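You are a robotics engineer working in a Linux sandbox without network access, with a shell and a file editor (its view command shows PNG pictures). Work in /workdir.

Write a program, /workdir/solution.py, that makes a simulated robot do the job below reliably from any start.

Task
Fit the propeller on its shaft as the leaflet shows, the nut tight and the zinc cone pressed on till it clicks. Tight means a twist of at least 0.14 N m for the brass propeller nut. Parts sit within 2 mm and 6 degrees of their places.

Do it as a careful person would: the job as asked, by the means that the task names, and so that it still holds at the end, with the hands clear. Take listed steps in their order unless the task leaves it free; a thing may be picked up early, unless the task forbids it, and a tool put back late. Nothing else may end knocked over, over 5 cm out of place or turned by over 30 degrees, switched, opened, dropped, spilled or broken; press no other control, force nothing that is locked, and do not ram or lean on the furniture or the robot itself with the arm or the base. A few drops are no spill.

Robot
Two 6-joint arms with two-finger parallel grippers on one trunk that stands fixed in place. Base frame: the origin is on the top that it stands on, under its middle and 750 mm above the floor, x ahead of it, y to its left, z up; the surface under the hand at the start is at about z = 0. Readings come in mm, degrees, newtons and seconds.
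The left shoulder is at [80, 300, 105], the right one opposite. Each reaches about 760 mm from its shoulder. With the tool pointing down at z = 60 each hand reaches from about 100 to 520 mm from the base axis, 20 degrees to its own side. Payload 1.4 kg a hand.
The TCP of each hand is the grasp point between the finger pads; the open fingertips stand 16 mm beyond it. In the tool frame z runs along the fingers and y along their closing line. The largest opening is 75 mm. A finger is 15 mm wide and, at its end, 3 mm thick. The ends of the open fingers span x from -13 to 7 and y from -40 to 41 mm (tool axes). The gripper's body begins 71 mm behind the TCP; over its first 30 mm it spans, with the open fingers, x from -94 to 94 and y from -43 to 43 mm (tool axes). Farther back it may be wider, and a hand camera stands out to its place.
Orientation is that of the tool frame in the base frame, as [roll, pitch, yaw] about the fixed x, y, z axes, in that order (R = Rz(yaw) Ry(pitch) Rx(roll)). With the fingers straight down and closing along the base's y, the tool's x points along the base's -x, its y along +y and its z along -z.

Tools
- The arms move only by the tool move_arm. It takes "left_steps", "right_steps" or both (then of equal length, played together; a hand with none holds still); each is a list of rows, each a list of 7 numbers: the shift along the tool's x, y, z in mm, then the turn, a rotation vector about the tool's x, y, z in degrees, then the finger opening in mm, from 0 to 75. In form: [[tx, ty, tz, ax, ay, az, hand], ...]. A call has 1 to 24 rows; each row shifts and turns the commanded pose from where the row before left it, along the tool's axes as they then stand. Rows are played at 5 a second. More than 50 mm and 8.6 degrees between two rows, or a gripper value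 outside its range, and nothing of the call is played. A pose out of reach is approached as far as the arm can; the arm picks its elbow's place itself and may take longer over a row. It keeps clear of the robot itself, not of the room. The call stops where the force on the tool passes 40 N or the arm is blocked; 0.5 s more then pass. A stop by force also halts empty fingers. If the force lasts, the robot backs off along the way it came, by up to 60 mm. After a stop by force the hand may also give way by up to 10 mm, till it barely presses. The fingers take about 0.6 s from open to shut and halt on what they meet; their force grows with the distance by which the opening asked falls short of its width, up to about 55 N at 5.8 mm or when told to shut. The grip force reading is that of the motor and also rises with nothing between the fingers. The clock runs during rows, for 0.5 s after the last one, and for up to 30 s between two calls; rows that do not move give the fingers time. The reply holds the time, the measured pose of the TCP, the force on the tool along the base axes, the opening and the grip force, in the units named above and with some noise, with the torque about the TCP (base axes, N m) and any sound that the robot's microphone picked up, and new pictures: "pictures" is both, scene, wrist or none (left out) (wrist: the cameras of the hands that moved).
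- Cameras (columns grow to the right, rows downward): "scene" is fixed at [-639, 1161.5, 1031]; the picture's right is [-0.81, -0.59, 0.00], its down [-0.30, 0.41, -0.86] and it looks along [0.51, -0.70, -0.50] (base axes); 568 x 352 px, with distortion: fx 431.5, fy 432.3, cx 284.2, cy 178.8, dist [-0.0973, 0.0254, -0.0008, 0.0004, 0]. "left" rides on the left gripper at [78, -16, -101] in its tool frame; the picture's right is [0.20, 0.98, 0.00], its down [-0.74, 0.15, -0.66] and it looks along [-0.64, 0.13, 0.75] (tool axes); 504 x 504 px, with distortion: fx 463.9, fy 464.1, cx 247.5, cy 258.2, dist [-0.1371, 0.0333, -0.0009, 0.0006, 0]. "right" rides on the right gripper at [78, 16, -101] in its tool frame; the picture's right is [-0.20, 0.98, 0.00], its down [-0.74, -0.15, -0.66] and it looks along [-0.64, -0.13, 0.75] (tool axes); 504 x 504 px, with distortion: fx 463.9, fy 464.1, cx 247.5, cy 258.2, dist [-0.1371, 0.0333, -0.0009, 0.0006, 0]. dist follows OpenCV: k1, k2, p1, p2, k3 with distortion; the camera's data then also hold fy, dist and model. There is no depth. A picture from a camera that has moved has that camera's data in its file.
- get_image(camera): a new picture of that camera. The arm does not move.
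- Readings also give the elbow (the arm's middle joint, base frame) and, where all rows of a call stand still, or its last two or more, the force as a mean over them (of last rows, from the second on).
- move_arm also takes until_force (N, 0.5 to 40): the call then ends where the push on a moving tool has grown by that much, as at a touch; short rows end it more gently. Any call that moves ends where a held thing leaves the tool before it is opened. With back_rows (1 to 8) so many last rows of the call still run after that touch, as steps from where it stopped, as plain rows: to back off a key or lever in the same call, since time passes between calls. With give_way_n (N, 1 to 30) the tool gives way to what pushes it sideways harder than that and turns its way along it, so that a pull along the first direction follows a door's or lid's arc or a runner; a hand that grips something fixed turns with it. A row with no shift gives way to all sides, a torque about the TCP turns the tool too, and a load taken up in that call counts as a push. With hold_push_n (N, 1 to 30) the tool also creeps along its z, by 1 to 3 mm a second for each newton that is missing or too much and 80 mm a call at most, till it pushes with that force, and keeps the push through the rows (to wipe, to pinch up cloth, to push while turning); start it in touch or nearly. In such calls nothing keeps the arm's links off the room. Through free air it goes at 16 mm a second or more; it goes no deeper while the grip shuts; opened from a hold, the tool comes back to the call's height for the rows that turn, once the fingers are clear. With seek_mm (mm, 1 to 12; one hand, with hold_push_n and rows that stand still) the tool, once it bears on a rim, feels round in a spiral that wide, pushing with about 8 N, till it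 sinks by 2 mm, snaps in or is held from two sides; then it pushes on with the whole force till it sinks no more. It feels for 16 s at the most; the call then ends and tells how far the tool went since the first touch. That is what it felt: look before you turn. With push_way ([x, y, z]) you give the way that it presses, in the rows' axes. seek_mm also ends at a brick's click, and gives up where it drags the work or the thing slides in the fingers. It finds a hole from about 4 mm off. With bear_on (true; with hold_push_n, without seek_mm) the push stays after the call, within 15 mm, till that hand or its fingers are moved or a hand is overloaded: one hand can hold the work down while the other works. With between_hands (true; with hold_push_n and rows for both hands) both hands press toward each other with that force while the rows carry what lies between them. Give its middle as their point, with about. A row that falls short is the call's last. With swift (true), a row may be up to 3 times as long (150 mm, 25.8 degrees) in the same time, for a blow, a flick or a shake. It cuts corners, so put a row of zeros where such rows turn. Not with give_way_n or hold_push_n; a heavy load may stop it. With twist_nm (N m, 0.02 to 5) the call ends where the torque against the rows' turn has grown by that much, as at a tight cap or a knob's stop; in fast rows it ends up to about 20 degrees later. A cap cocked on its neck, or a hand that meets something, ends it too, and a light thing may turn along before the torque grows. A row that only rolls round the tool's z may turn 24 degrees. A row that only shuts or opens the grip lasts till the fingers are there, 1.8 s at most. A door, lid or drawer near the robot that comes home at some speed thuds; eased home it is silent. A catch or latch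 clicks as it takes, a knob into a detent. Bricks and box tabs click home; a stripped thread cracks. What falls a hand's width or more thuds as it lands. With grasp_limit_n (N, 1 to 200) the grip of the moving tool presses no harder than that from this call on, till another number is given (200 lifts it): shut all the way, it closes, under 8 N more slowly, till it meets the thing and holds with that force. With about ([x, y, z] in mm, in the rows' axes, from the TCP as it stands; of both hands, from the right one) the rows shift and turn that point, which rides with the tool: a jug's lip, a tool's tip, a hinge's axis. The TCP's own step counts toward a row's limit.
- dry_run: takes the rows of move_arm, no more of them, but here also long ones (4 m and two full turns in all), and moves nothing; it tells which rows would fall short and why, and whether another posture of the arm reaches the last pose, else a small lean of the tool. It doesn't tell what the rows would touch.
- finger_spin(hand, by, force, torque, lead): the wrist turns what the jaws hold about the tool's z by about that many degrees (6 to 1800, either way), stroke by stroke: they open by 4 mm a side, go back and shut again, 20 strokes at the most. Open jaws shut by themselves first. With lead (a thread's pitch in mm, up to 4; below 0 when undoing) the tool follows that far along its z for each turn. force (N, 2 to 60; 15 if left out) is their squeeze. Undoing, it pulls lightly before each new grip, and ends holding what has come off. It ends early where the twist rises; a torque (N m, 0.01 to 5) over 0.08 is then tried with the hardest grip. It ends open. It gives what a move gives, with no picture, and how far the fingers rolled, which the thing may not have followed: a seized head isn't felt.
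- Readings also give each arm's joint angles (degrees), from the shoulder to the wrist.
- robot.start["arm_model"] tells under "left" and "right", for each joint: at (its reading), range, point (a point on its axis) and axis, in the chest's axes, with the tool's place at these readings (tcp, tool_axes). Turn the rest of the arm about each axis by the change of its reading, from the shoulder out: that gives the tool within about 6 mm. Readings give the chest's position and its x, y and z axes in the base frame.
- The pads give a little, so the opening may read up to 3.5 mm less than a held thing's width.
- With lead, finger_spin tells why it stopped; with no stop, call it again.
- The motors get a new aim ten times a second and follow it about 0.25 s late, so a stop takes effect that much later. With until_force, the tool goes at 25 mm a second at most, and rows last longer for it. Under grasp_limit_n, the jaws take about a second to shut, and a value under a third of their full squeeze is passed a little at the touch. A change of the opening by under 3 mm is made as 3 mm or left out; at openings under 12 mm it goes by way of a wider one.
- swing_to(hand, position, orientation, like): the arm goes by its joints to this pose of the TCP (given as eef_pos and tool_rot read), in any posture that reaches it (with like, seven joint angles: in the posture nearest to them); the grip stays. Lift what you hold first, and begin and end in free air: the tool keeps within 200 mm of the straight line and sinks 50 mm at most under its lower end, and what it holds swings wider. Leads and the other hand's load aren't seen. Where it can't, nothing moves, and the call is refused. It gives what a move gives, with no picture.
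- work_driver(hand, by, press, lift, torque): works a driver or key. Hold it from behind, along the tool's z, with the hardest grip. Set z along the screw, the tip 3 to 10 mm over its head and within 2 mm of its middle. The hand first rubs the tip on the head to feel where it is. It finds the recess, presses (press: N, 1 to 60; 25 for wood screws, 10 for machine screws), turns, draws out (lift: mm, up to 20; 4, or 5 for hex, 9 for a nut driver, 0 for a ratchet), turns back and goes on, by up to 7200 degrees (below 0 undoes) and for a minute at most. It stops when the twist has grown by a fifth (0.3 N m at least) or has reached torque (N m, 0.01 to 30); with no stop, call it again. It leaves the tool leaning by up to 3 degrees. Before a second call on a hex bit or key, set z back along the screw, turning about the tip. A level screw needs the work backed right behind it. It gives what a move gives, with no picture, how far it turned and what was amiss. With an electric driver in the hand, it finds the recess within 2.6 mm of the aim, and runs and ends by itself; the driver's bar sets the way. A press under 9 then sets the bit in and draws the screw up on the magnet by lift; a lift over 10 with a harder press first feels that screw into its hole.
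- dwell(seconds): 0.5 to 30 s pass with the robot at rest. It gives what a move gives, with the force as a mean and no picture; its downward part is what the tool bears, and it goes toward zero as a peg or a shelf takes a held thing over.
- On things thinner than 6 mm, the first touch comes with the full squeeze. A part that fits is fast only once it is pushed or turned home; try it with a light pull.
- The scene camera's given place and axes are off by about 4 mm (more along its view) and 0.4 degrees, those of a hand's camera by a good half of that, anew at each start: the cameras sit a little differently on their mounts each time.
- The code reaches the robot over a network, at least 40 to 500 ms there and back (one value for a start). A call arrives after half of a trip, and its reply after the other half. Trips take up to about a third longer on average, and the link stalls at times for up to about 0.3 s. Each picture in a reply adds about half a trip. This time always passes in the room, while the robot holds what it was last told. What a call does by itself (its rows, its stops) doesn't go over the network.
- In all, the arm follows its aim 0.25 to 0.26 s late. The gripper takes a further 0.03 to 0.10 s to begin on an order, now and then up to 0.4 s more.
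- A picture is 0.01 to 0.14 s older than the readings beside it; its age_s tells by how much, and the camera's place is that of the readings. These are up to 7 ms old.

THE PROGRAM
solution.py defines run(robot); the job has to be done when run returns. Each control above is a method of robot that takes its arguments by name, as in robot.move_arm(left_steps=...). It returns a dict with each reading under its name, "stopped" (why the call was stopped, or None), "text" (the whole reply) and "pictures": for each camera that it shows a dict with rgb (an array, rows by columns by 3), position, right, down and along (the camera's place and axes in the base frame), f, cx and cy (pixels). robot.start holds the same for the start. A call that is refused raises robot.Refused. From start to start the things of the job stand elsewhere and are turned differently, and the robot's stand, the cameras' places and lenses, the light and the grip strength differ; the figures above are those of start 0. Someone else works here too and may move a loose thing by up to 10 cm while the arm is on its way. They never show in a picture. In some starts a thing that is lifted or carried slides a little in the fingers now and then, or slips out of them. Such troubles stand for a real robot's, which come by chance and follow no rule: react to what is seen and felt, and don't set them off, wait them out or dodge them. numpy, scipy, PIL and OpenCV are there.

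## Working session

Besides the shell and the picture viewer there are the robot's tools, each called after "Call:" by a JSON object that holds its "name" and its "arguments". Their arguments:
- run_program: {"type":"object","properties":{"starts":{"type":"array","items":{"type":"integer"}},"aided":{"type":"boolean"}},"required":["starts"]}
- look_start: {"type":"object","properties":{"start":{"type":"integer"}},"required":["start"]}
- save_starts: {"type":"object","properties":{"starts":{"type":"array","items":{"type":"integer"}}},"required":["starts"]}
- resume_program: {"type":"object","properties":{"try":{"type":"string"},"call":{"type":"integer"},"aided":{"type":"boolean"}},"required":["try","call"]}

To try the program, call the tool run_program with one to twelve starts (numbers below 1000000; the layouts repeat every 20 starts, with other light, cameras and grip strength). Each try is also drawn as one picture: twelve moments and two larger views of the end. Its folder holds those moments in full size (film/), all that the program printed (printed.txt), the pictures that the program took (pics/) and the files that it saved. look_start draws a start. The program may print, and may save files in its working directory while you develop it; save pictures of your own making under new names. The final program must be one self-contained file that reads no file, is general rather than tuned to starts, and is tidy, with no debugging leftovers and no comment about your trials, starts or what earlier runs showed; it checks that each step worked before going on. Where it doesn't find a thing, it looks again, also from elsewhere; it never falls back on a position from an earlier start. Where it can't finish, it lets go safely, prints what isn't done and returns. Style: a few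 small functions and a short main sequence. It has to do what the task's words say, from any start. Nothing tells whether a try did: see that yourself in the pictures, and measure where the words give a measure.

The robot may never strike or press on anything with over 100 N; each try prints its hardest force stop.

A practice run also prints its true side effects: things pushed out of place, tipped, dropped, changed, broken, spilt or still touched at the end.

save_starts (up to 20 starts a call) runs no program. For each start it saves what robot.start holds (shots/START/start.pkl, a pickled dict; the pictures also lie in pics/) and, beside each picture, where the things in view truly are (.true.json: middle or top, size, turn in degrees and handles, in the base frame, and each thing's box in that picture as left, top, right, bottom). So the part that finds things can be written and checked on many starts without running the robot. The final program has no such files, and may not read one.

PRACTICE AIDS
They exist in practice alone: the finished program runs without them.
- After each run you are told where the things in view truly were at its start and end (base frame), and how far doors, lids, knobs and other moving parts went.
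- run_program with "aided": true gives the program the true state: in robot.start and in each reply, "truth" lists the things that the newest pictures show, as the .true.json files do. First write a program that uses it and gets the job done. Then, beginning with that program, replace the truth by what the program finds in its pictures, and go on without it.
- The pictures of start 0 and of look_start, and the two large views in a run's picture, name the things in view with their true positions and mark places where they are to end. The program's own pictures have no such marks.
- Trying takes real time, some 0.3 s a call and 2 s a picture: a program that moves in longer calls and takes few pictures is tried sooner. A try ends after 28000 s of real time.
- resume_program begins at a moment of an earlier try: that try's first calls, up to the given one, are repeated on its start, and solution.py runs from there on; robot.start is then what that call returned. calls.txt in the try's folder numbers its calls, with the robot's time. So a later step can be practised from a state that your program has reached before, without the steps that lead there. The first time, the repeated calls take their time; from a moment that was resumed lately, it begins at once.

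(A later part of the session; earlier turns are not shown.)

```bash
cd /workdir && cat src/h_take.py src/i_fit.py
```

```text
# ---------------------------------------------------------------- taking a part

TIP = SHAFT.z[-1]
HOVER = TIP + 14


def update_parts(bench, view):
    """Checks the loose parts that a view should show, and looks in it for those that are lost."""
    for part in bench.loose():
        if not part.lost and colour_match(view, part, part.T)[2] > .9:
            track(view, part)
    known = [part for part in bench.loose() if not part.lost]
    for part, poses in spot_parts(bench, [view], [part for part in bench.loose() if part.lost]).items():
        for T, score in poses[::-1]:
            if score > .33 and all(norm(part.centre(T) - other.centre()) > 20 for other in known):
                log('   found', part.name, part.centre(T), 'tilt %.0f score %.2f' % (tilt_of(T), score))  #DEV
                part.seen_at(T)


def locate(bench, part):
    """Has a close look at a part. If it isn't there, looks for it all over the table, nearby first."""
    last = bench.boards[bench.right].T[:3, 3] if part.T is None else part.centre()
    aims = sorted(grid([160, 310, 460], np.arange(-450, 451, 150), [0]), key=lambda aim: norm(aim - last))
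    for aim in [last * [1, 1, 0], *aims]:
        if not part.lost:
            view = bench.view_of(bench.arms_for(part.centre())[0], part.centre(), 240, 0, 0)
            there = track(view, part, 10, least=.4)
            update_parts(bench, view)
            if there:
                part.lost = False
                return
        if part.lost:
            update_parts(bench, bench.view_of(bench.arms_for(aim)[0], aim, 300, 0, -5))
    raise Trouble(f"the {part.name} was not found")


def holds(part, pitches):
    """Hand poses in a part's frame, and how poor each is."""
    yaw, pitch, higher = grid(np.arange(30, 390, 60 if part.period == 60 else 10), pitches, [0, 2]).T
    hands = up(part.grip + higher) @ tool([0, 0, 0], yaw, pitch) @ pose(-PINCH)
    return hands, np.abs(pitch - part.pitch) / 15 + higher / 2


def strain(arm, hands, lift):
    """How awkward it is to reach these poses and to rise from them; infinite where the arm can't."""
    spare = np.minimum(arm.spare(hands), arm.spare(up(lift) @ hands))
    twist = np.nan_to_num(np.abs(arm.joints(hands)[..., 4:]) @ [1 / 40, 1 / 80])
    return np.where(spare > 2, 5 / np.maximum(spare, 2) + twist, np.inf)


def crowding(bench, arm, part, hands):
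    """How tight it is for the open hand at these poses and above them; infinite where it would touch."""
    others = [thing for thing in bench.things(arm, part) if thing not in bench.supports + [bench.other_hand]]
    q = arm.joints(up([0, 10, 25, 50])[:, None] @ hands)
    gap = room(arm, q, others, part.opening).min(0)
    below = room(arm, q[0], bench.supports, part.opening)
    return np.where((gap > 0) & (below > -1), 6 / (np.maximum(gap, 0) + 2) + np.maximum(1 - below, 0), np.inf)


def cheapest(bench, arm, part, hands, cost, lift, count):
    """Of hand poses with a cost, those that can be used: their indices and whole costs, the cheapest first."""
    cost = cost + strain(arm, hands, lift)
    kept = np.argsort(cost)[:min(count, np.isfinite(cost).sum())]
    if len(kept):
        cost[kept] += crowding(bench, arm, part, hands[kept])
    return sorted([(k, cost[k]) for k in kept if np.isfinite(cost[k])], key=lambda pair: pair[1])


def seat_for(bench, arm, part, hold):
    """The pose in which a part so held is best put on the shaft, and its cost."""
    yaws = np.arange(0, 360, 10.)
    if part.name == "sleeve":
        yaws = yaw_of(bench.parts[1].T) + np.arange(0, 360, 90)
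    seats = pose(bench.stand.T[:3, 3]) @ up(part.seat) @ spin("z", yaws)
    for k, cost in cheapest(bench, arm, part, up(15) @ seats @ hold, np.zeros(len(yaws)), HOVER - 10 - part.seat, 8):
        return seats[k], cost
    return None, np.inf


def free_spots(bench, arm, part):
    """A few places on an arm's board that are handy and far from other things."""
    places = apply(bench.boards[arm].T, grid(np.arange(-80, 81, 20), np.arange(-70, 71, 20), [9]))
    taken = [apply(thing.T, thing.skin) for thing in [bench.stand, bench.leaflet, bench.boards[arm], *bench.parts]
             if thing.T is not None and thing is not part]
    taken = np.vstack(taken)
    free = norm(places[:, None, :2] - taken[taken[:, 2] > 10, :2], axis=-1).min(1)
    merit, spots = np.minimum(free, 70) - np.abs(norm(places - arm.base, axis=1) - 290) / 8, []
    for place in places[np.argsort(-merit)]:
        if all(norm(place - spot) > 40 for spot in spots):
            spots.append(place)
    return np.array(spots[:3])


def rest_for(bench, arm, part, hold):
    """The pose in which a part so held is best put down to be taken anew, and its cost."""
    tilts = [*np.linspace(-part.topples, part.topples, 5), *([part.lying, -part.lying] if part.lying else [])]
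    spot, yaw, tilt = grid(range(3), np.arange(-120, 121, 15), tilts).T
    places = free_spots(bench, arm, part)[spot.astype(int)]
    rests = spin("z", arm.bearing(places[0]) + yaw) @ spin("y", tilt) @ spin("z", -yaw_of(hold))
    rests = pose(places - part.centre(rests) * [1, 1, 0]) @ up(-part.lowest(rests)) @ rests
    cost = spot / 2 + np.where(np.abs(tilt) <= part.topples, np.abs(tilt) / 15, 6 + 5 * np.abs(np.cos(np.radians(yaw))))
    for k, cost in cheapest(bench, arm, part, rests @ hold, cost, 70, 80):
        return rests[k], cost
    return None, np.inf


def choose_hold(bench, arm, part, pitches, goal_for):
    """The best hold on a part as it lies that also serves at a goal; None if there is none."""
    ways, cost = holds(part, pitches)
    gap = clearance(apply(part.T, part.skin), 0, bench.supports)
    hands = up(-gap * (abs(gap) < 12)) @ part.T @ ways
    best, least = None, np.inf
    usable = cheapest(bench, arm, part, hands, cost, 70, 900)
    for k, cost in usable[::len(usable) // 60 + 1]:
        if cost < least and (cost := cost + goal_for(bench, arm, part, ways[k])[1]) < least:
            best, least = ways[k], cost
    log('   plan', part.name, goal_for.__name__, len(usable), 'cost %.1f' % least, '' if best is None else ('pitch %.0f' % (180 - tilt_of(best)), arm.joints(part.T @ best)))  #DEV
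    return best


def in_hand(view, part, hold):
    """The hand's pose in the frame of the part that it holds; the part may have slid or tipped in the fingers."""
    hand, fits = view.arm.hand(view.q), []
    for tilt in (0, -12, 12, -24, 24):
        guess = hand @ pose(PINCH) @ spin("y", tilt) @ pose(-PINCH) @ inv(hold)
        for T in (guess, snap(view, part.model, guess, 7)[0]):
            T = fit([view], part.model, T, (3, 1, 3, 3, 6, 3), ((10, 7, 5), (4, 3, 2)), hand)[0]
            fits.append((T, edge_match(view, part.model, T)))
        if best_of(fits)[1] > .5:
            break
    T, score = best_of(fits)
    log('   in hand', part.name, parts_of(pose(-PINCH) @ inv(hand) @ T @ hold @ pose(PINCH)), 'score %.2f' % score)  #DEV
    note(view, part.model, T)  #DEV
    if score < .25:
        raise Trouble(f"the {part.name} is not seen in the fingers")
    return inv(T) @ hand


def pick(bench, arm, part, hold):
    """Picks a part up by a hold; gives the hold that came of it."""
    over = part.T @ hold
    bench.go(arm, up(max(85 - over[2, 3], 35)) @ over)
    arm.opening = part.opening
    for height in (35, 12):
        arm.slide(up(height) @ part.T @ hold)
        if not track(arm.look(), part, 4, least=.28):
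            raise Trouble(f"the {part.name} has moved")
    arm.slide(part.T @ hold, 4, until_force=10)
    log('   at grasp, miss', (part.T @ hold)[:3, 3] - arm.pose()[:3, 3])  #DEV
    hold = bench.held = inv(part.T) @ arm.pose()
    if abs(arm.fingers(0) - part.width + 1.5) > 2.5:
        arm.fingers(part.opening)
        raise Trouble(f"the {part.name} was not gripped")
    rise(arm, apply(inv(hold), part.skin), HOVER if bench.on_shaft(part.T) else 70)
    return in_hand(arm.look(), part, hold)


def put_down(bench, arm, part, hold):
    rest = rest_for(bench, arm, part, hold)[0]
    if rest is None:
        raise Trouble(f"there is no place to put the {part.name} down")
    log('   put down', part.name, part.centre(rest), 'tilt %.0f' % tilt_of(rest))  #DEV
    bench.go(arm, up(65) @ rest @ hold, part, hold)
    arm.slide(up(7) @ rest @ hold, 15)
    arm.sink(12, 1.5, 4)
    arm.fingers(part.opening)
    upright = pose(part.centre(rest) * [1, 1, 0] + [0, 0, 9]) @ spin("z", yaw_of(rest))
    part.seen_at(upright if tilt_of(rest) < part.topples + 5 else rest)


def fetch(bench, part):
    """Takes a part so that it can be put on the shaft, if need be by putting it down better first."""
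    for _ in range(4):
        for other in [other for other in bench.loose() if other.lost and other is not part] + [part]:
            locate(bench, other)
        choices = [(seat_for, np.arange(20, 56, 5)), (rest_for, np.arange(-130, 131, 6))]
        for (goal_for, pitches), arm in product(choices, bench.arms_for(part.centre())):
            hold = choose_hold(bench, arm, part, pitches, goal_for)
            if hold is not None:
                break
        else:
            raise Trouble(f"the {part.name} can't be reached")
        hold = bench.held = pick(bench, arm, part, hold)
        if 15 < 180 - tilt_of(hold) < 60 and seat_for(bench, arm, part, hold)[0] is not None:
            return arm, hold
        put_down(bench, arm, part, hold)
    raise Trouble(f"the {part.name} could not be taken well")


# ---------------------------------------------------------------- putting a part on the shaft

THREAD_START, THREAD_PITCH = 11.5, 1.75


def see_shaft(bench, view):
    """How far from its known place the shaft appears in a view, as a shift; None if it doesn't show."""
    top = bench.stand.T @ up(TIP - 15)
    model = [body.moved(inv(top) @ thing.T, drawn=thing.name != "spacer") for thing in (bench.stand, *bench.parts)
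             if thing not in bench.loose() for body in thing.model if body is not SHAFT]
    model.append(SHAFT.moved(up(15 - TIP)))
    T, score, info = fit([view], model, snap(view, model, top, 7)[0], (2, 2, 2, .3, .3, .3), ((4, 3), (3, 2, 2)))
    log('   shaft', T[:3, 3] - top[:3, 3], 'score %.2f' % score)  #DEV
    note(view, model, T)  #DEV
    return pose(T[:3, 3] - top[:3, 3]) if score > .22 else None


def see_on_shaft(bench, view, part, heights):
    """Looks for a part at these heights over its seat; gives its pose as seen and its height, or None twice."""
    shift = see_shaft(bench, view)
    seat = (pose() if shift is None else shift) @ pose(bench.stand.T[:3, 3]) @ up(part.seat) @ spin("z", yaw_of(part.T))
    fits = []
    for height in heights:
        model = part.model + [SHAFT.moved(up(-part.seat - height), drawn=False)] * (part.name != "cone")
        T = fit([view], model, seat @ up(height), (1, 1, 4, 2, 2, 10))[0]
        fits.append((T, edge_match(view, model, T) * (norm((T - seat)[:2, 3]) < 4)))
    T, score = best_of(fits)
    note(view, part.model, T)  #DEV
    log('   on shaft', part.name, parts_of(inv(seat) @ T), 'score %.2f' % score, 'true', true_offset(view.arm.reply, part))  #DEV
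    return (T, (T - seat)[2, 3]) if score > .3 else (None, None)


def aim(bench, arm, part, hold, goal):
    """Looks at the held part over the shaft's tip; gives the hold, and the seat as it is seen from there."""
    lift, seat = up(HOVER - part.seat), goal
    for _ in range(2):
        arm.slide(lift @ seat @ hold)
        view = arm.look()
        hold = bench.held = in_hand(view, part, hold)
        view.hide(apply(arm.pose() @ inv(hold), part.skin))
        if part.name != "propeller":
            shift = see_shaft(bench, view)
            if shift is None:
                raise Trouble("the shaft is not seen")
            seat = shift @ goal
        log('   aim', part.name, (arm.pose() @ inv(hold) - seat)[:3, 3] + [0, 0, part.seat], 'yaw %.0f' % yaw_of(arm.pose()), 'true', true_offset(arm.reply, part))  #DEV
    return hold, seat


def height_of(arm, hold, seat):
    return (arm.pose() @ inv(hold) - seat)[2, 3]


def wiggle(arm, hold, radius, twist):
    """Works the held part down a little, in circles."""
    s = np.linspace(0, 1, 25)[1:]
    swell, phase = np.minimum(1, 5 * np.minimum(s, 1 - s)), 6 * np.pi * s
    shifts = np.c_[radius * swell * np.cos(phase), radius * swell * np.sin(phase), -5 * s]
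    path = pose(shifts) @ arm.pose() @ inv(hold) @ spin("z", twist * np.sin(2 * np.pi * s)) @ hold
    arm.follow(arm.joints(path), 1.6, until_force=12)


def find_hole(bench, arm, part, hold):
    """Brings the part over the shaft's tip; where it lands on the tip, tries round about. Gives hold and seat."""
    goal, on_tip = seat_for(bench, arm, part, hold)[0], TIP - part.seat
    bench.go(arm, up(HOVER + 5 - part.seat) @ goal @ hold, part, hold)
    step = 1.8 if part.seat > 130 else 4.5
    for way in [0, 0], [-1, 0], [1, 0], [0, 1], [0, -1], [-2, 0], [2, 0]:
        hold, seat = aim(bench, arm, part, hold, goal)
        seat = pose(step * apply(spin("z", yaw_of(seat @ hold)), [[*way, 0]])[0]) @ seat
        arm.approach(up(on_tip + 3) @ seat @ hold)
        log('   over', way, (arm.pose() @ inv(hold) - seat)[:3, 3], 'true', true_offset(arm.reply, part))  #DEV
        if not arm.sink(11, 1, 5) and height_of(arm, hold, seat) < on_tip - 1.5:
            wiggle(arm, hold, 1.2, 0)
            arm.sink(max(height_of(arm, hold, seat) - on_tip + 8, 1), 1, 6)
        log('   then', (arm.pose() @ inv(hold) - seat)[:3, 3] - [0, 0, on_tip], 'true', true_offset(arm.reply, part))  #DEV
        if height_of(arm, hold, seat) < on_tip - 6:
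            return hold, seat
        arm.slide(up(8) @ arm.pose())
    raise Trouble(f"the {part.name} did not go over the shaft")


def lower(bench, arm, part, hold, seat):
    """Takes the part down the shaft, as far as it slides and the hand can follow."""
    heights = np.arange(height_of(arm, hold, seat), THREAD_START if part.name == "nut" else 0, -.5)
    placed = pose(bench.stand.T[:3, 3] + up(part.seat)[:3, 3] - seat[:3, 3]) @ seat
    free = np.cumprod(room(arm, arm.joints(up(heights) @ placed @ hold), [bench.stand]) > -1) if len(heights) else []
    bottom = height_of(arm, hold, seat) - .5 * sum(free)
    for _ in range(6):
        arm.sink(height_of(arm, hold, seat) - bottom + .5, 2.5, 6)
        log('   height %.1f of %.1f' % (height_of(arm, hold, seat), bottom), 'true', true_offset(arm.reply, part))  #DEV
        if height_of(arm, hold, seat) < bottom + 3.5:
            return
        wiggle(arm, hold, 1.8, 6 * (part.name == "sleeve"))
        if height_of(arm, hold, seat) < bottom + 1:
            return


def press(arm):
    """Pushes the held cone down till it clicks."""
    for force in (22, 30):
        arm.sink(14, 2, force)
        clicked = "snap" in arm.reply.get("heard", "") or "click" in arm.reply.get("heard", "")
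        log('   pressed', arm.reply.get('heard'), arm.read('contact_force'))  #DEV
        arm.slide(up(3) @ arm.pose()) if arm.read("contact_force")[2] > 10 else None
        if clicked:
            return
    raise Trouble("the cone did not click")


def let_go(bench, arm, part):
    """Opens the hand and draws it off upward."""
    arm.fingers(part.opening)
    rise(arm, height=HOVER + part.height / 2 if bench.on_shaft(arm.pose(), 40) else 70)


def put_on(bench, part):
    arm, hold = fetch(bench, part)
    hold, seat = find_hole(bench, arm, part, hold)
    lower(bench, arm, part, hold, seat)
    if part.name == "cone":
        press(arm)
    part.T = pose(bench.stand.T[:3, 3]) @ up(part.seat) @ spin("z", yaw_of(seat))
    let_go(bench, arm, part)


def make_safe(bench, part):
    """After trouble: lets go of the part where it is borne, or puts it down, and lifts the hands."""
    for arm in list(bench.out):
        if bench.held is not None:
            part.T = arm.pose() @ inv(bench.held)
        if arm.holding() and not (bench.on_shaft(part.T) and part.T[2, 3] < TIP - 4):
            put_down(bench, arm, part, bench.held)
        elif bench.held is not None:
            part.lost = True
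        let_go(bench, arm, part)


def check_on_shaft(bench, part):
    """How high over its seat a part is on the shaft; None if it isn't there."""
    target = bench.stand.T[:3, 3] + [0, 0, (TIP + part.seat + part.height) / 2]
    view = bench.view_of(next(iter(bench.out)), target, 240, 0, 10)
    T, height = see_on_shaft(bench, view, part, [THREAD_START if part.name == "nut" else 0])
    if T is None:
        T, height = see_on_shaft(bench, view, part, np.arange(0, TIP + 2 - part.seat, 3.))
    if T is not None:
        part.seen_at(pose(bench.stand.T[:3, 3]) @ up(part.seat + height) @ spin("z", yaw_of(T)))
    return height


def fit_part(bench, part):
    """Puts a part on the shaft and sees that it is down; the nut only as far as its thread."""
    for _ in range(6):
        bench.held, done = None, True
        try:
            put_on(bench, part)
        except Trouble as trouble:
            print(f"{part.name}: {trouble}")
            log('!! TROUBLE', trouble)  #DEV
            make_safe(bench, part)
            done = part.name != "cone"
        if bench.held is not None and bench.on_shaft(part.T, 30):
            height = check_on_shaft(bench, part)
            part.lost = height is None
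            if done and not part.lost and height < 2.2 + THREAD_START * (part.name == "nut"):
                part.T[2, 3] = part.seat + height * (part.name == "nut")
                part.fitted = part.name != "nut"
                return
    raise Trouble(f"the {part.name} could not be fitted")


# ---------------------------------------------------------------- tightening the nut

TIGHT = .4


def stroke_for(bench, nut):
    """The arm and hold that turn the nut farthest at a time, and the range of the hand's yaw."""
    options = []
    for arm, pitch in product(bench.arms, range(15, 46, 5)):
        hold, yaws = up(nut.grip) @ tool([0, 0, 0], 0, pitch) @ pose(-PINCH), np.arange(-112, 113, 2.)
        yaws += arm.bearing(nut.centre())
        hands = pose(bench.stand.T[:3, 3]) @ up(nut.seat) @ spin("z", yaws) @ hold
        usable = np.isfinite(strain(arm, hands, 35))
        things = [thing for thing in bench.things(arm, nut) if thing not in bench.parts[2:] + [bench.other_hand]]
        usable[usable] = room(arm, arm.joints(hands[usable]), things, nut.opening) > 8
        for run in np.split(yaws, np.flatnonzero(~usable)):
            if len(run) > 1:
                options.append(((arm, hold, run[1], run[-1]), min(run[-1] - run[1], 135) - abs(pitch - 28) / 5))
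    return best_of(options)[0]


def swing(arm, centre, hold, yaw, sink=0, **options):
    """Turns the hand about the shaft to a yaw; `centre` is where the nut is. False if the twist ended it."""
    start = yaw + (yaw_of(arm.pose()) - yaw + 180) % 360 - 180
    s = np.linspace(0, 1, 25)[1:]
    path = pose(centre) @ up(-sink * s) @ spin("z", start + (yaw - start) * s) @ hold
    return arm.follow(arm.joints(path), **options)


def tighten(bench, nut):
    """Turns the nut down stroke by stroke, until a new grip can't turn it on."""
    arm, hold, least, most = stroke_for(bench, nut)
    log('   strokes', arm.side, 'pitch %.0f' % (180 - tilt_of(hold)), least, most)  #DEV
    centre, flat, stiff = nut.T[:3, 3].copy(), yaw_of(nut.T) + 30, False
    start = most - (most - flat) % 60
    bench.go(arm, up(30) @ pose(centre) @ spin("z", start) @ hold)
    arm.opening = nut.opening
    arm.slide(up(8) @ pose(centre) @ spin("z", start) @ hold)
    for stroke in range(70):
        if stroke % 3 == 0 or stiff:
            nut.T = pose(nut.T[:3, 3]) @ spin("z", flat - 30)
            T, height = see_on_shaft(bench, arm.look(), nut, nut.T[2, 3] - nut.seat + np.array([0, 2, -2]))
            if T is None:
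                raise Trouble("the nut is not seen on the shaft")
            centre, nut.T[2, 3] = T[:3, 3], nut.seat + height
            arm.slide(pose(centre) @ spin("z", start) @ hold, 5)
        if abs(arm.fingers(0) - nut.width + 1) > 2.5:
            raise Trouble("the nut was not gripped by its flats")
        end = start - 60 * ((start - least) // 60) if start - least >= 60 and stroke else least
        end = max(least, most - 60 * max((most - least) // 60, 1)) if stroke == 0 else end
        free = swing(arm, centre, hold, end, 1, twist_nm=TIGHT)
        flat = yaw_of(arm.pose())
        turned = (start - flat + 90) % 360 - 90
        log('   stroke', stroke, 'turned %.0f' % turned, 'M', arm.read('ft_torque') * 100, 'F', arm.read('contact_force'), 'true', true_offset(arm.reply, nut))  #DEV
        arm.fingers(nut.opening)
        if stiff and not free and turned < 25:
            break
        stiff, sunk = not free, min(THREAD_PITCH * turned / 360, max(nut.T[2, 3] - nut.seat, 0))
        centre, nut.T, start = centre - [0, 0, sunk], up(-sunk) @ nut.T, most - (most + 3 - flat) % 60 + 3
        swing(arm, centre, hold, start)
    else:
        raise Trouble("the nut did not come tight")
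    if nut.T[2, 3] > nut.seat + 2.2:
        raise Trouble("the nut jammed before it was down")
    nut.T, nut.fitted = pose(bench.stand.T[:3, 3]) @ up(nut.seat) @ spin("z", flat - 30), True
    let_go(bench, arm, nut)


def assemble(bench):
    survey(bench)
    for part in bench.parts:
        log('==', part.name)  #DEV
        STATES.append(state_of(bench))  #DEV
        fit_part(bench, part)
        if part.name == "nut":
            tighten(bench, part)
    for arm in list(bench.out):
        bench.park(arm)
```

```bash
cd /workdir && cat dev/rec.py dev/x_all.py dev/mk.py dev/l.sh dev/lg.sh dev/see.py dev/core.py; nproc; free -g
```

```text
# ---- development recorder
import pickle, time
def log(*a): print(*a, file=open('log.txt', 'a'))
np.set_printoptions(suppress=True, linewidth=200, precision=1)
class Rec:
    def __init__(s, robot):
        s.r = robot; s.start = robot.start; s.Refused = robot.Refused; s.n = 0; s.calls = [s.strip(robot.start)]; s.last = robot.start
    def strip(s, r):
        r = dict(r); r['pictures'] = {k: {a: b for a, b in v.items() if a != 'rgb'} for k, v in (r.get('pictures') or {}).items()}; return r
    def __getattr__(s, name):
        def f(**kw):
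            r = getattr(s.r, name)(**kw); s.n += 1; s.last = r; s.calls.append(s.strip(r))
            side = 'left' if 'left_steps' in kw or kw.get('hand') == 'left' else 'right'
            rows = np.array(kw.get(side + '_steps', [[0] * 7]))
            if name != 'dry_run':
                log(f'  #{s.n} t{r["t"]} {side[0]} n{len(rows)} d{rows[:, :6].sum(0)} w{rows[-1, 6]:.0f}', {k: v for k, v in kw.items() if 'steps' not in k}, '->', r[side + '_eef_pos'], 'F', r[side + '_contact_force'], 'M', r[side + '_ft_torque'], 'w', r[side + '_gripper_width'], 'g', r[side + '_grip_force'], '|'.join(l for l in r['text'].split('\n') if not l.startswith(('left', 'right', 'chest', 't:', 'truth'))), {k: v for k, v in r.items() if not k.startswith(('left', 'right', 'chest')) and k not in ('t', 'truth', 'text', 'stopped', 'pictures')} or '')
            return r
        return f
    def save(s, **extra): pickle.dump(dict(calls=s.calls, **extra), open('log.pkl', 'wb'))
def truth(r, name):
    for t in r.get('truth', []):
        if name in t['name']: return t
KEY={'thrust washer':'thrust','sleeve':'sleeve','spacer':'spacer','lock washer':'lock w','nut':'propeller nut','cone':'cone','propeller':'white prop'}
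STATES=[]; NOTES=[]; TRUE={}
def note(view, model, T):
    if view.arm is not None: NOTES.append((id(view), view, view.pixel(apply(T, view.outline(model, T)[0])), view.arm.robot.n if hasattr(view.arm.robot,'n') else 0))
def true_offset(r, part):
    t = truth(r, KEY[part.name]); s = truth(r, 'shaft stand')
    if s: TRUE['stand'] = s
    s = TRUE.get('stand')
    if t and s: return f"{np.array(t['centre']) - [*s['centre'][:2], part.height / 2]} tilt {t['tilt']} yaw {t['yaw']}"
def save_notes():
    out = {}
    for i, view, px, n in NOTES: out.setdefault(i, [n, view.arm.side, []])[2].append(px.astype(np.float32))
    return list(out.values())
def state_of(bench):
    return dict(n=bench.robot.n, arms=[(a.offsets, a.mount, a.cast, a.opening) for a in bench.arms], poses=[None if t.T is None else t.T.copy() for t in (bench.stand, bench.leaflet, *bench.boards.values(), *bench.parts)], fitted=[p.fitted for p in bench.parts], lost=[p.lost for p in bench.parts], out=[a.side for a in bench.out])
def restore(robot, st):
    global find_mount, colour_cast
    find_mount = lambda *a: None; colour_cast = lambda *a: None
    robot.start = dict(robot.start); robot.start['pictures'] = {'left': {'rgb': 0}, 'right': {'rgb': 0}}
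    bench = Bench(robot); bench.unseen = []; robot.n = st["n"]; robot.calls = robot.calls[:1] + [dict(pictures={})] * st["n"]
    for a, v in zip(bench.arms, st['arms']): a.offsets, a.mount, a.cast, a.opening = v
    for t, T in zip((bench.stand, bench.leaflet, *bench.boards.values(), *bench.parts), st['poses']): t.T = T
    for p, f in zip(bench.parts, st['fitted']): p.fitted = f
    for p, f in zip(bench.parts, st['lost']): p.lost = f
    bench.out = {a for a in bench.arms if a.side in st['out']}
    return bench
def run(robot):
    robot = Rec(robot)
    try:
        bench = Bench(robot); assemble(bench); log('== DONE', time.process_time())
    except Exception:
        import traceback; log('!! FAILED', traceback.format_exc())
    finally:
        robot.save(states=STATES, notes=save_notes())
import sys,pickle,base64
D=pickle.load(open(f'/workdir/runs/{sys.argv[1]}/log.pkl','rb')); st=D['states'][int(sys.argv[2])]
open('/workdir/dev/state.py','w').write(f"import base64\nSTATE = pickle.loads(base64.b64decode({base64.b64encode(pickle.dumps(st))!r}))\n")
print('resume at call',st['n'],st['fitted'])
#!/bin/bash
# usage: l.sh run from-pattern [width]
R=$1; [ "$R" = - ] && R=$(ls /workdir/runs | tail -1)
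sed -n "/$2/,\$p" /workdir/runs/$R/log.txt | grep -v '^  #[^|]*g [0-9.]*  *$' | sed "s/  */ /g; s/ d\[.* g [0-9.]* / /; s/the force on the tool changed by as much as was asked; the commanded pose now lies on the row.s line, as far along as the tool got/FORCE/; s/ {.*//; s/stopped in row/STOP/; s/ (\(right\|left\) hand)//" | cut -c1-${3:-200}
#!/bin/bash
# usage: lg.sh run from [calls]
if [ -n "$3" ]; then sed -n "/$2/,\$p" /workdir/runs/$1/log.txt | grep -v "'pictures'" | sed 's/ -> / /; s/{} //; s/  */ /g; s/stopped in row/STOP/; s/ (.* hand): the force on the tool/ F/' | cut -c1-${4:-170}
else sed -n "/$2/,\$p" /workdir/runs/$1/log.txt | grep -v '^  #[^|]*g [0-9.]*  *$' | sed 's/  */ /g; s/ d\[.*stopped in row/ STOP/; s/ (.* hand): the force on the tool/ F/' | cut -c1-150; fi
# usage: see.py run calls(comma) [size] [crop x0,y0,x1,y1 in the turned picture] [raw]
exec(open('/workdir/dev/core.py').read())
run=sys.argv[1]; D=load(run); ims=[]
notes={}
for n,side,px in D.get('notes',[]): notes.setdefault((n,side),[]).extend(px)
size=int(sys.argv[3]) if len(sys.argv)>3 else 380
crop=list(map(int,sys.argv[4].split(','))) if len(sys.argv)>4 else [0,60,504,504]
s=size/(crop[2]-crop[0])
for n in map(int,sys.argv[2].split(',')):
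    while n<len(D['calls']) and not D['calls'][n]['pictures']: n+=1
    if n>=len(D['calls']): continue
    for cam,p in D['calls'][n]['pictures'].items():
        if cam=='scene': continue
        im=p['rgb'][::-1,::-1][crop[1]:crop[3],crop[0]:crop[2]]
        im=np.ascontiguousarray(cv2.resize(im,None,fx=s,fy=s,interpolation=cv2.INTER_CUBIC if s>1 else cv2.INTER_AREA))
        if 'raw' not in sys.argv:
          for k,px in enumerate(notes.get((n,cam),[])):
            for u in (503-px)-crop[:2]: cv2.circle(im,tuple(np.int32(((u+.5)*s-.5)*16)),8,[(255,0,0),(0,255,0),(255,0,255)][k%3],-1,cv2.LINE_AA,4)
        cv2.putText(im,f'{n}{cam[0]}',(3,13),0,.45,(255,255,0),1); ims.append(im)
cols=min(len(ims),1540//size); ims+=[0*ims[0]]*(-len(ims)%cols)
cv2.imwrite('/workdir/pics/m.png',np.vstack([np.hstack(ims[k:k+cols]) for k in range(0,len(ims),cols)])[...,::-1])
import glob,pickle,json,sys,time
for f in sorted(glob.glob('/workdir/src/[a-y]_*.py')): exec(compile(open(f).read(),f,'exec'))
np.set_printoptions(suppress=True,linewidth=200,precision=2)
class Fake:
    def __init__(s,st): s.start=pickle.load(open(f'/workdir/shots/{st%20}/start.pkl','rb')) if isinstance(st,int) else st
def truths(st):
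    T={}
    for f in glob.glob(f'/workdir/shots/{st%20}/pics/*.true.json'):
        d=json.load(open(f)); d=d.get('things',d) if isinstance(d,dict) else d
        for t in d: T[t['name']]=t
    return T
def draw(view,model,T,im=None,col=(255,0,0),s=1):
    im=cv2.resize(view.rgb,None,fx=s,fy=s,interpolation=cv2.INTER_CUBIC) if im is None else im
    P,D=view.outline(model,T)
    for u in view.pixel(apply(T,P)): cv2.circle(im,tuple(np.int32(((u+.5)*s-.5)*16)),10,col,-1,cv2.LINE_AA,4)
    return im
def sheet(ims,cols,size=None,out='/workdir/pics/m.png'):
    ims=[cv2.resize(i,(size,size),interpolation=cv2.INTER_AREA) if size else i for i in ims]
    ims=[np.ascontiguousarray(i[::-1,::-1]) for i in ims]
    for k,i in enumerate(ims): cv2.putText(i,str(k),(3,13),0,.45,(255,255,0),1)
    ims+=[0*ims[0]]*(-len(ims)%cols)
    cv2.imwrite(out,np.vstack([np.hstack(ims[k:k+cols]) for k in range(0,len(ims),cols)])[...,::-1])
def load(run):
    D=pickle.load(open(f'/workdir/runs/{run}/log.pkl','rb'))
    first=len([c for c in D['calls'] if len(c)==1]); F={cam:iter(sorted(glob.glob(f'/workdir/runs/{run}/pics/*_{cam}.png'),key=lambda f:int(f.split('/')[-1].split('_')[0]))) for cam in ('left','right','scene')}
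    if first: D['calls'][0]['pictures']={}; F={cam:iter(list(F[cam])[-sum(cam in c['pictures'] for c in D['calls']):]) for cam in F}
    for n,c in enumerate(D['calls']):
        for cam,p in c['pictures'].items(): p['rgb']=cv2.imread(next(F[cam]))[...,::-1].copy()
    return D
def views_of(D,offsets=None):
    arms={s:Arm(Fake(D['calls'][0]),s) for s in ('left','right')}; out=[]
    if offsets:
        for s in arms: arms[s].offsets=offsets[s]
    for n,c in enumerate(D['calls']):
        for cam,p in c['pictures'].items():
            if cam!='scene':
                arms[cam].reply=c; v=View(p,arms[cam]); v.n=n; v.reply=c; out.append(v)
    return arms,out
def alltruth(D):
    T={}
    for c in D['calls'][::-1]:
        for t in c.get('truth',[]): T[t['name']]=t
    return T
2
               total        used        free      shared  buff/cache   available
Mem:               3           0           3           0           0           3
Swap:              0           0           0
```

Call:
{"name": "run_program", "arguments": {"starts": [2,14], "aided": true}}

```text
start 2: the program ran to its end; ended at 711 s after 378 calls; force stops 0; side effects: prop lock nut is still touched; picture: runs/020_start2/film.png
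truly, at the start (base frame, mm): propeller shaft stand middle [203.0, -18.0, 80.0], turned -112.0 degrees; brass thrust washer middle [284.0, -173.0, 14.0], turned 11.0 degrees; white propeller middle [270.0, 219.0, 37.0], turned -90.0 degrees; orange drive sleeve middle [150.0, -169.0, 36.0], turned 59.0 degrees; steel spacer middle [254.0, -271.0, 13.0], turned 158.0 degrees; dark lock washer middle [232.0, -202.0, 18.0], turned -90.0 degrees; brass propeller nut middle [283.0, -353.0, 15.0], turned -128.0 degrees; zinc nose cone middle [319.0, -278.0, 25.0], turned -48.0 degrees; hardware board middle [262.0, -272.0, 11.0], turned -90.0 degrees; propeller board middle [266.0, 228.0, 11.0], turned -90.0 degrees; propeller leaflet middle [533.0, 62.0, 133.0], turned -92.0 degrees
truly, at the end (base frame, mm): propeller shaft stand middle [203.0, -18.0, 80.0], turned -112.0 degrees; white propeller middle [192.0, -19.0, 87.0], turned -138.0 degrees; orange drive sleeve middle [203.0, -18.0, 98.0], turned 42.0 degrees; steel spacer middle [203.0, -18.0, 128.0], turned -132.0 degrees; dark lock washer middle [203.0, -18.0, 133.0], turned -40.0 degrees; brass propeller nut middle [203.0, -18.0, 144.0], turned 90.0 degrees; zinc nose cone middle [319.0, -277.0, 25.0], turned -48.0 degrees; propeller board middle [265.0, 228.0, 11.0], turned -90.0 degrees; hardware board middle [262.0, -272.0, 11.0], turned -90.0 degrees; propeller leaflet middle [533.0, 62.0, 133.0], turned -92.0 degrees

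start 14: the program ran to its end; ended at 964 s after 573 calls; force stops 0; side effects: none; picture: runs/020_start14/film.png
truly, at the start (base frame, mm): propeller shaft stand middle [300.0, -37.0, 80.0], turned -83.0 degrees; brass thrust washer middle [349.0, -188.0, 14.0], turned 5.0 degrees; white propeller middle [319.0, 216.0, 37.0], turned -90.0 degrees; orange drive sleeve middle [503.0, -396.0, 16.0], turned 159.0 degrees; steel spacer middle [442.0, -155.0, 10.0], turned -52.0 degrees; dark lock washer middle [285.0, -205.0, 18.0], turned -90.0 degrees; brass propeller nut middle [451.0, -290.0, 12.0], turned 147.0 degrees; zinc nose cone middle [301.0, -391.0, 25.0], turned 149.0 degrees; hardware board middle [315.0, -275.0, 11.0], turned -90.0 degrees; propeller board middle [315.0, 225.0, 11.0], turned -90.0 degrees; propeller leaflet middle [589.0, -28.0, 133.0], turned -90.0 degrees; used spark plug middle [260.0, -695.0, 45.0], turned -180.0 degrees; used spark plug middle [224.0, -695.0, 45.0], turned -180.0 degrees; spark plug block middle [224.0, -695.0, 15.0], turned -180.0 degrees
truly, at the end (base frame, mm): propeller shaft stand middle [300.0, -37.0, 80.0], turned -83.0 degrees; white propeller middle [290.0, -40.0, 87.0], turned -128.0 degrees; orange drive sleeve middle [300.0, -36.0, 98.0], turned -127.0 degrees; steel spacer middle [301.0, -37.0, 128.0], turned -45.0 degrees; dark lock washer middle [339.0, -284.0, 10.0], turned -75.0 degrees; brass propeller nut middle [451.0, -289.0, 12.0], turned 146.0 degrees; zinc nose cone middle [300.0, -386.0, 25.0], turned 150.0 degrees; hardware board middle [314.0, -270.0, 11.0], turned -90.0 degrees; propeller board middle [314.0, 225.0, 11.0], turned -90.0 degrees; propeller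 leaflet middle [589.0, -28.0, 133.0], turned -90.0 degrees; used spark plug middle [260.0, -695.0, 45.0], turned -180.0 degrees; spark plug block middle [224.0, -695.0, 15.0], turned -180.0 degrees
truly, parts that move: plug tester hood turns from 0 (shut) to 100 (open) degrees: -0 at the start, -0 to -0 on the way, -0 at the end
lock washer: stopped in row 5 (right hand): the held thing left the tool; the commanded pose is now the measured one
lock washer: the lock washer was not gripped
lock washer: the lock washer could not be taken well
lock washer: the lock washer could not be taken well
lock washer: the lock washer was not gripped
lock washer: the lock washer could not be taken well
```

```bash
cd /workdir && dev/l.sh 020_start2 . 150 | grep -v '^ track' | head -150
```

```text
== thrust washer
 plan thrust washer seat_for 178 cost 1.7 ('pitch 40', array([ 27.2, -27.6, 154.4, 12.5, -5.3, -6.3]))
 at grasp, miss [-1.5 0.2 0.2]
 in hand thrust washer [ 0.9 -0.8 -1.3 0.2 1. -0.1] score 0.59
 in hand thrust washer [ 0.1 -0. -0.1 -0.1 0.1 0.3] score 0.59
 shaft [ 0.1 -1.1 -0.3] score 0.66
 aim thrust washer [ 0.1 0.5 176.3] yaw 60 true [ 1. 2. 175.5] tilt 1 yaw 47.0
 in hand thrust washer [-0. -0. 0.1 0.1 0.1 0.2] score 0.61
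 shaft [ 0.2 -0.8 -0.1] score 0.67
 aim thrust washer [ -0.8 -1.1 172.1] yaw 60 true [ 1. 1. 171.5] tilt 1 yaw 47.0
 over [0, 0] [ 0.1 -0.1 112.7] true [ 1. 2. 161.5] tilt 1 yaw 47.0
 then [-0.4 -1.5 -7.5] true [ 1. 1. 151.5] tilt 1 yaw 47.0
 #65 t132.6 r n24 STOP 13: FORCE
 height 75.8 of -0.0 true [ 1. 1. 125.5] tilt 1 yaw 47.0
 #66 t136.2 r n18 STOP 14: FORCE
 #68 t143.4 r n6 STOP 4: FORCE
 height 10.0 of -0.0 true [ 0. -1. 59.5] tilt 1 yaw 47.0
 #69 t145.7 r n18 STOP 7: FORCE
 #70 t146.9 r n5 STOP 2: FORCE
 height 10.2 of -0.0 true [ 0. 0. 59.5] tilt 1 yaw 48.0
 #71 t149.2 r n18 STOP 7: FORCE
 #72 t150.4 r n4 STOP 2: FORCE
 height 9.2 of -0.0 true [-1. -1. 59.5] tilt 1 yaw 48.0
 #73 t152.6 r n18 STOP 7: FORCE
 #74 t153.9 r n4 STOP 2: FORCE
 height 9.9 of -0.0 true [ 0. -1. 59.5] tilt 1 yaw 48.0
 #75 t156.2 r n18 STOP 7: FORCE
 #76 t157.3 r n5 STOP 2: FORCE
 height 9.6 of -0.0 true [-1. -1. 59.5] tilt 1 yaw 48.0
 #77 t159.4 r n18 STOP 6: FORCE
 shaft [ 0.8 -0.2 -0.3] score 0.61
 on shaft thrust washer [ 0.1 -0.8 -1.3 2.1 1.6 -2.2] score 0.73 true [-1. -1. 50.5] tilt 0 yaw 49.0
== propeller
 plan propeller seat_for 246 cost 1.2 ('pitch 30', array([-16.4, -25.4, 140.2, 37.7, 2. , 2.8]))
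 at grasp, miss [ 0.5 -0.2 0.7]
 in hand propeller [-0.6 0.3 -0.3 -0.3 1.1 0.4] score 0.57
 in hand propeller [ 0. -0. -0. -0.1 -0.1 -0.1] score 0.60
 aim propeller [ 0. 3.2 171.5] yaw -70 true [-13. -1. 171.] tilt 1 yaw -139.0
 in hand propeller [-0. 0. -0. 0. -0.1 0. ] score 0.62
 aim propeller [ 0.8 -0.2 175. ] yaw -70 true [-12. -4. 175.] tilt 0 yaw -139.0
 over [0, 0] [ -0.4 -0.1 103.1] true [-12. -3. 162.] tilt 0 yaw -139.0
 then [-0.2 -0.9 -7.8] true [-12. -4. 152.] tilt 0 yaw -139.0
 #106 t210.6 l n24 STOP 13: FORCE
 height 62.7 of -0.3 true [-12. -1. 121.] tilt 1 yaw -139.0
 height 0.3 of -0.3 true [-12. -1. 59.] tilt 1 yaw -139.0
 shaft [ 0.6 0.6 -0.8] score 0.28
 on shaft propeller [-0. -0.2 -1.4 0.1 0. -0.2] score 0.72 true [-12. -1. 59.] tilt 0 yaw -139.0
== sleeve
 plan sleeve seat_for 75 cost 3.0 ('pitch 35', array([ 73.6, -47.1, 146.4, 56.8, 25.3, 44.8]))
 at grasp, miss [-0.6 -0.3 0.4]
 in hand sleeve [ 1.5 0.3 -0.2 -8.5 -2.2 -12.6] score 0.46
 in hand sleeve [-0.9 -0.3 2.6 -0.5 0.9 -1.4] score 0.46
 shaft [-0.4 -1.4 -0.1] score 0.62
 aim sleeve [ 1.3 -0.6 172.2] yaw 24 true [ 1. -1. 170.5] tilt 3 yaw 44.0
 in hand sleeve [-0. 0.1 0. 0.1 -0.1 -0.1] score 0.51
 shaft [-1. -0.5 -0.3] score 0.62
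 aim sleeve [ 1.4 -1.1 173.6] yaw 23 true [ 1. -1. 172.5] tilt 2 yaw 43.0
 over [0, 0] [-0.1 0.5 92.6] true [ -1. 0. 162.5] tilt 2 yaw 43.0
 then [-0.6 0.6 -7.9] true [ -1. 0. 150.5] tilt 2 yaw 43.0
 #137 t276.9 r n9 STOP 7: FORCE
 height 10.0 of -0.4 true [ 0. 0. 79.5] tilt 2 yaw 43.0
 #139 t283.2 r n3 STOP 3: FORCE
 height 1.4 of -0.4 true [ 0. 0. 71.5] tilt 1 yaw 42.0
 shaft [ 1.5 -1. -0.4] score 0.33
 on shaft sleeve [-0.8 -0. 1.1 0.6 -1.3 0.6] score 0.59 true [ 0. 0. 71.5] tilt 0 yaw 42.0
== spacer
 plan spacer seat_for 166 cost 1.8 ('pitch 30', array([ 13.1, -34.6, 153.2, 32.9, 10.2, 19.5]))
 at grasp, miss [-0.4 0.7 -0.5]
 in hand spacer [ 1.7 -0.6 -2. 0. 1.3 0.1] score 0.58
 in hand spacer [ 0.4 -0. -0.2 0.1 -0.4 0.2] score 0.54
 shaft [-0.8 -0.9 0. ] score 0.49
 aim spacer [ -0.2 -0. 174. ] yaw 61 true [ 1. 1. 173.] tilt 1 yaw -132.0
 in hand spacer [-0.1 0. 0.1 0.2 -0.1 0.3] score 0.54
 shaft [-0.7 -0.9 0.1] score 0.48
 aim spacer [ -0.3 0.1 173.7] yaw 61 true [ 1. 1. 173.] tilt 1 yaw -132.0
 over [0, 0] [-0.1 0.2 39.5] true [ 0. 2. 163.] tilt 1 yaw -132.0
 then [ 0.1 -0.2 -8.6] true [ 0. 2. 150.] tilt 1 yaw -132.0
 #166 t331.5 r n12 STOP 12: FORCE
 height 0.9 of -0.1 true [ 0. 1. 124.] tilt 1 yaw -132.0
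 shaft [ 1.1 0. -1.2] score 0.34
 on shaft spacer [ 0. 0.4 0.7 0.5 -1. -0.8] score 0.62 true [ 0. 0. 124.] tilt 0 yaw -132.0
== lock washer
 plan lock washer seat_for 146 cost 2.0 ('pitch 30', array([ 35.1, -35.1, 151.3, 35.5, 10.9, 20.9]))
 at grasp, miss [-0.9 0.1 0.6]
 in hand lock washer [-0.7 -0.5 0.5 1.3 0.2 -1. ] score 0.61
 in hand lock washer [-0.3 -0.1 0.5 -0. -0.3 0.2] score 0.67
 shaft [-1.5 -0.7 -0.4] score 0.40
 aim lock washer [ 0.6 -0.4 172.8] yaw 60 true [ 0. 0. 172.8] tilt 1 yaw -41.0
 in hand lock washer [-0.1 -0. 0.2 0.1 -0.1 0.1] score 0.67
 shaft [-1.3 -0.8 0. ] score 0.40
 aim lock washer [ 0.7 1.4 174.1] yaw 60 true [ 0. 1. 173.8] tilt 0 yaw -41.0
 over [0, 0] [-0.2 0.1 30.9] true [ -1. 0. 162.8] tilt 0 yaw -40.0
 then [-0.4 -0.4 -7.2] true [ -1. 0. 152.8] tilt 1 yaw -40.0
 height 0.2 of -0.2 true [ 0. 0. 131.8] tilt 0 yaw -41.0
 shaft [ 0.7 -0.3 -0.6] score 0.34
 on shaft lock washer [-0.4 0.3 0.7 0.5 0.1 -0. ] score 0.69 true [ 0. 0. 131.8] tilt 0 yaw -40.0
== nut
 plan nut seat_for 36 cost 1.4 ('pitch 30', array([-16.1, -26.7, 148.9, 27.3, -5.8, -9.2]))
 at grasp, miss [ 0.1 -0.6 -0.9]
 in hand nut [-0.4 0.5 0.1 0.7 0.7 -0.5] score 0.79
 in hand nut [-0. -0. 0. -0.1 -0.1 0. ] score 0.78
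 shaft [-0.7 -0.8 -0.4] score 0.48
 aim nut [ -0.4 -0.6 175.5] yaw 60 true [ 0. 1. 174.] tilt 1 yaw -58.0
 in hand nut [-0. -0. 0. 0.1 0. 0.1] score 0.78
 shaft [ 0.1 -1.4 0. ] score 0.50
 aim nut [ -0.6 1.1 172.6] yaw 60 true [ 0. 3. 171.] tilt 0 yaw -58.0
 over [0, 0] [-0.3 0. 28.3] true [ 2. 1. 161.] tilt 0 yaw -58.0
 #217 t417.7 r n12 STOP 7: FORCE
 then [-1.6 -0.5 -0.6] true [ 0. 0. 158.] tilt 0 yaw -58.0
 in hand nut [ 0. 0. -0. -0.1 0. -0.2] score 0.78
 shaft [-1.2 -1.1 -0. ] score 0.49
 aim nut [ 0.9 1.5 173.9] yaw 61 true [ 1. 3. 173.] tilt 0 yaw -58.0
 in hand nut [ 0. -0. 0. -0.1 -0. 0. ] score 0.78
 shaft [-0.4 -1.2 -0.1] score 0.49
 aim nut [ -0.2 0. 174. ] yaw 60 true [ 1. 1. 173.] tilt 0 yaw -58.0
 over [-1, 0] [ 1.6 -0.5 28.2] true [ 1. 0. 161.] tilt 0 yaw -58.0
 then [ 0.7 -0.8 -9.3] true [ 0. -1. 149.] tilt 0 yaw -58.0
 height 12.4 of 11.2 true [ 0. 0. 146.] tilt 0 yaw -58.0
 shaft [ 0.5 0. -0.3] score 0.37
 on shaft nut [-0.9 0.1 12. -0.5 -0.9 0.4] score 0.69 true [ 0. 0. 146.] tilt 0 yaw -58.0
 strokes right pitch 30 27.395671160861568 129.39567116086158
 shaft [-0.6 -1.1 -0.1] score 0.45
 on shaft nut [-1.5 -0.6 12. 0.4 -0.8 0.2] score 0.66 true [ 0. 0. 146.] tilt 0 yaw -58.0
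 stroke 0 turned 50 M [ -4. -12. 7.] F [1. 1.3 0.4] true [ 0. 0. 146.] tilt 0 yaw -108.0
 stroke 1 turned 59 M [-23. -10. 2.] F [-0.2 0.7 6.2] true [ 0. 0. 145.] tilt 0 yaw -167.0
 stroke 2 turned 59 M [-18. 7. 4.] F [1.2 2.7 2. ] true [ 0. 0. 145.] tilt 0 yaw 134.0
 shaft [ 1. -1.4 -0.6] score 0.42
 on shaft nut [-0.4 -2.4 11.6 0.3 -0.1 0.7] score 0.72 true [ 0. 0. 145.] tilt 0 yaw 134.0
 stroke 3 turned 59 M [-13. -32. 8.] F [-1.4 -1.4 7.2] true [ 0. 0. 145.] tilt 0 yaw 75.0
 stroke 4 turned 45 M [-18. -5. 2.] F [-3.4 0. 0.4] true [ 0. 0. 145.] tilt 0 yaw 30.0
 stroke 5 turned 59 M [ -1. -40. 11.] F [-4.8 -1.9 1.2] true [ 0. 0. 144.] tilt 0 yaw -28.0
 shaft [ 0.5 -1.8 -0.4] score 0.40
 on shaft nut [-0.1 -1.8 10.6 0.4 -0.1 6.3] score 0.76 true [ 0. 0. 144.] tilt 0 yaw -23.0
 stroke 6 turned 58 M [-31. -1. 6.] F [-3.4 -1. 7.8] true [ 0. 0. 144.] tilt 0 yaw -87.0
 stroke 7 turned 59 M [-25. -19. 8.] F [-4.9 -0.3 3.2] true [ 0. 0. 144.] tilt 0 yaw -145.0
 stroke 8 turned 59 M [ 2. 15. 3.] F [-4.7 -3.6 8. ] true [ 0. 0. 143.] tilt 0 yaw 156.0
 shaft [ 1.3 -2.5 -1. ] score 0.40
 on shaft nut [-0.1 -2. 9.9 0.2 -0.3 23.5] score 0.78 true [ 0. 0. 143.] tilt 0 yaw 179.0
 stroke 9 turned 58 M [ -7. -24. 6.] F [-8.8 -4.2 8.2] true [ 0. 0. 143.] tilt 0 yaw 149.0
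 stroke 10 turned 59 M [ -1. -24. 6.] F [-3.7 -2. -0.6] true [ 0. 0. 143.] tilt 0 yaw 100.0
 stroke 11 turned 59 M [-38. -12. 4.] F [-2.8 -0.8 3. ] true [ 0. 0. 143.] tilt 0 yaw 42.0
 shaft [ 0.2 -1.1 -0.6] score 0.39
 on shaft nut [-0. -2. 9.2 0.4 -0.1 4.4] score 0.71 true [ 0. 0. 143.] tilt 0 yaw 45.0
 stroke 12 turned 59 M [-11. -22. 7.] F [-3. -1.5 2.5] true [ 0. 0. 143.] tilt 0 yaw -18.0
 stroke 13 turned 59 M [-25. 15. 6.] F [-1.9 -0.3 8.5] true [ 0. 0. 142.] tilt 0 yaw -77.0
 stroke 14 turned 59 M [2. 1. 6.] F [-1.7 -1.3 0.3] true [ 0. 0. 142.] tilt 0 yaw -136.0
 shaft [ 0.3 -1.3 -0.8] score 0.40
 on shaft nut [-0.2 -2.5 8.6 0.5 -0.1 0.3] score 0.71 true [ 0. 0. 142.] tilt 0 yaw -136.0
 stroke 15 turned 59 M [-4. -5. 3.] F [-1.2 0.1 5.2] true [ 0. 0. 142.] tilt 0 yaw 166.0
 stroke 16 turned 59 M [-20. -12. 9.] F [-2.2 1.2 5.8] true [ 0. 0. 141.] tilt 0 yaw 107.0
```

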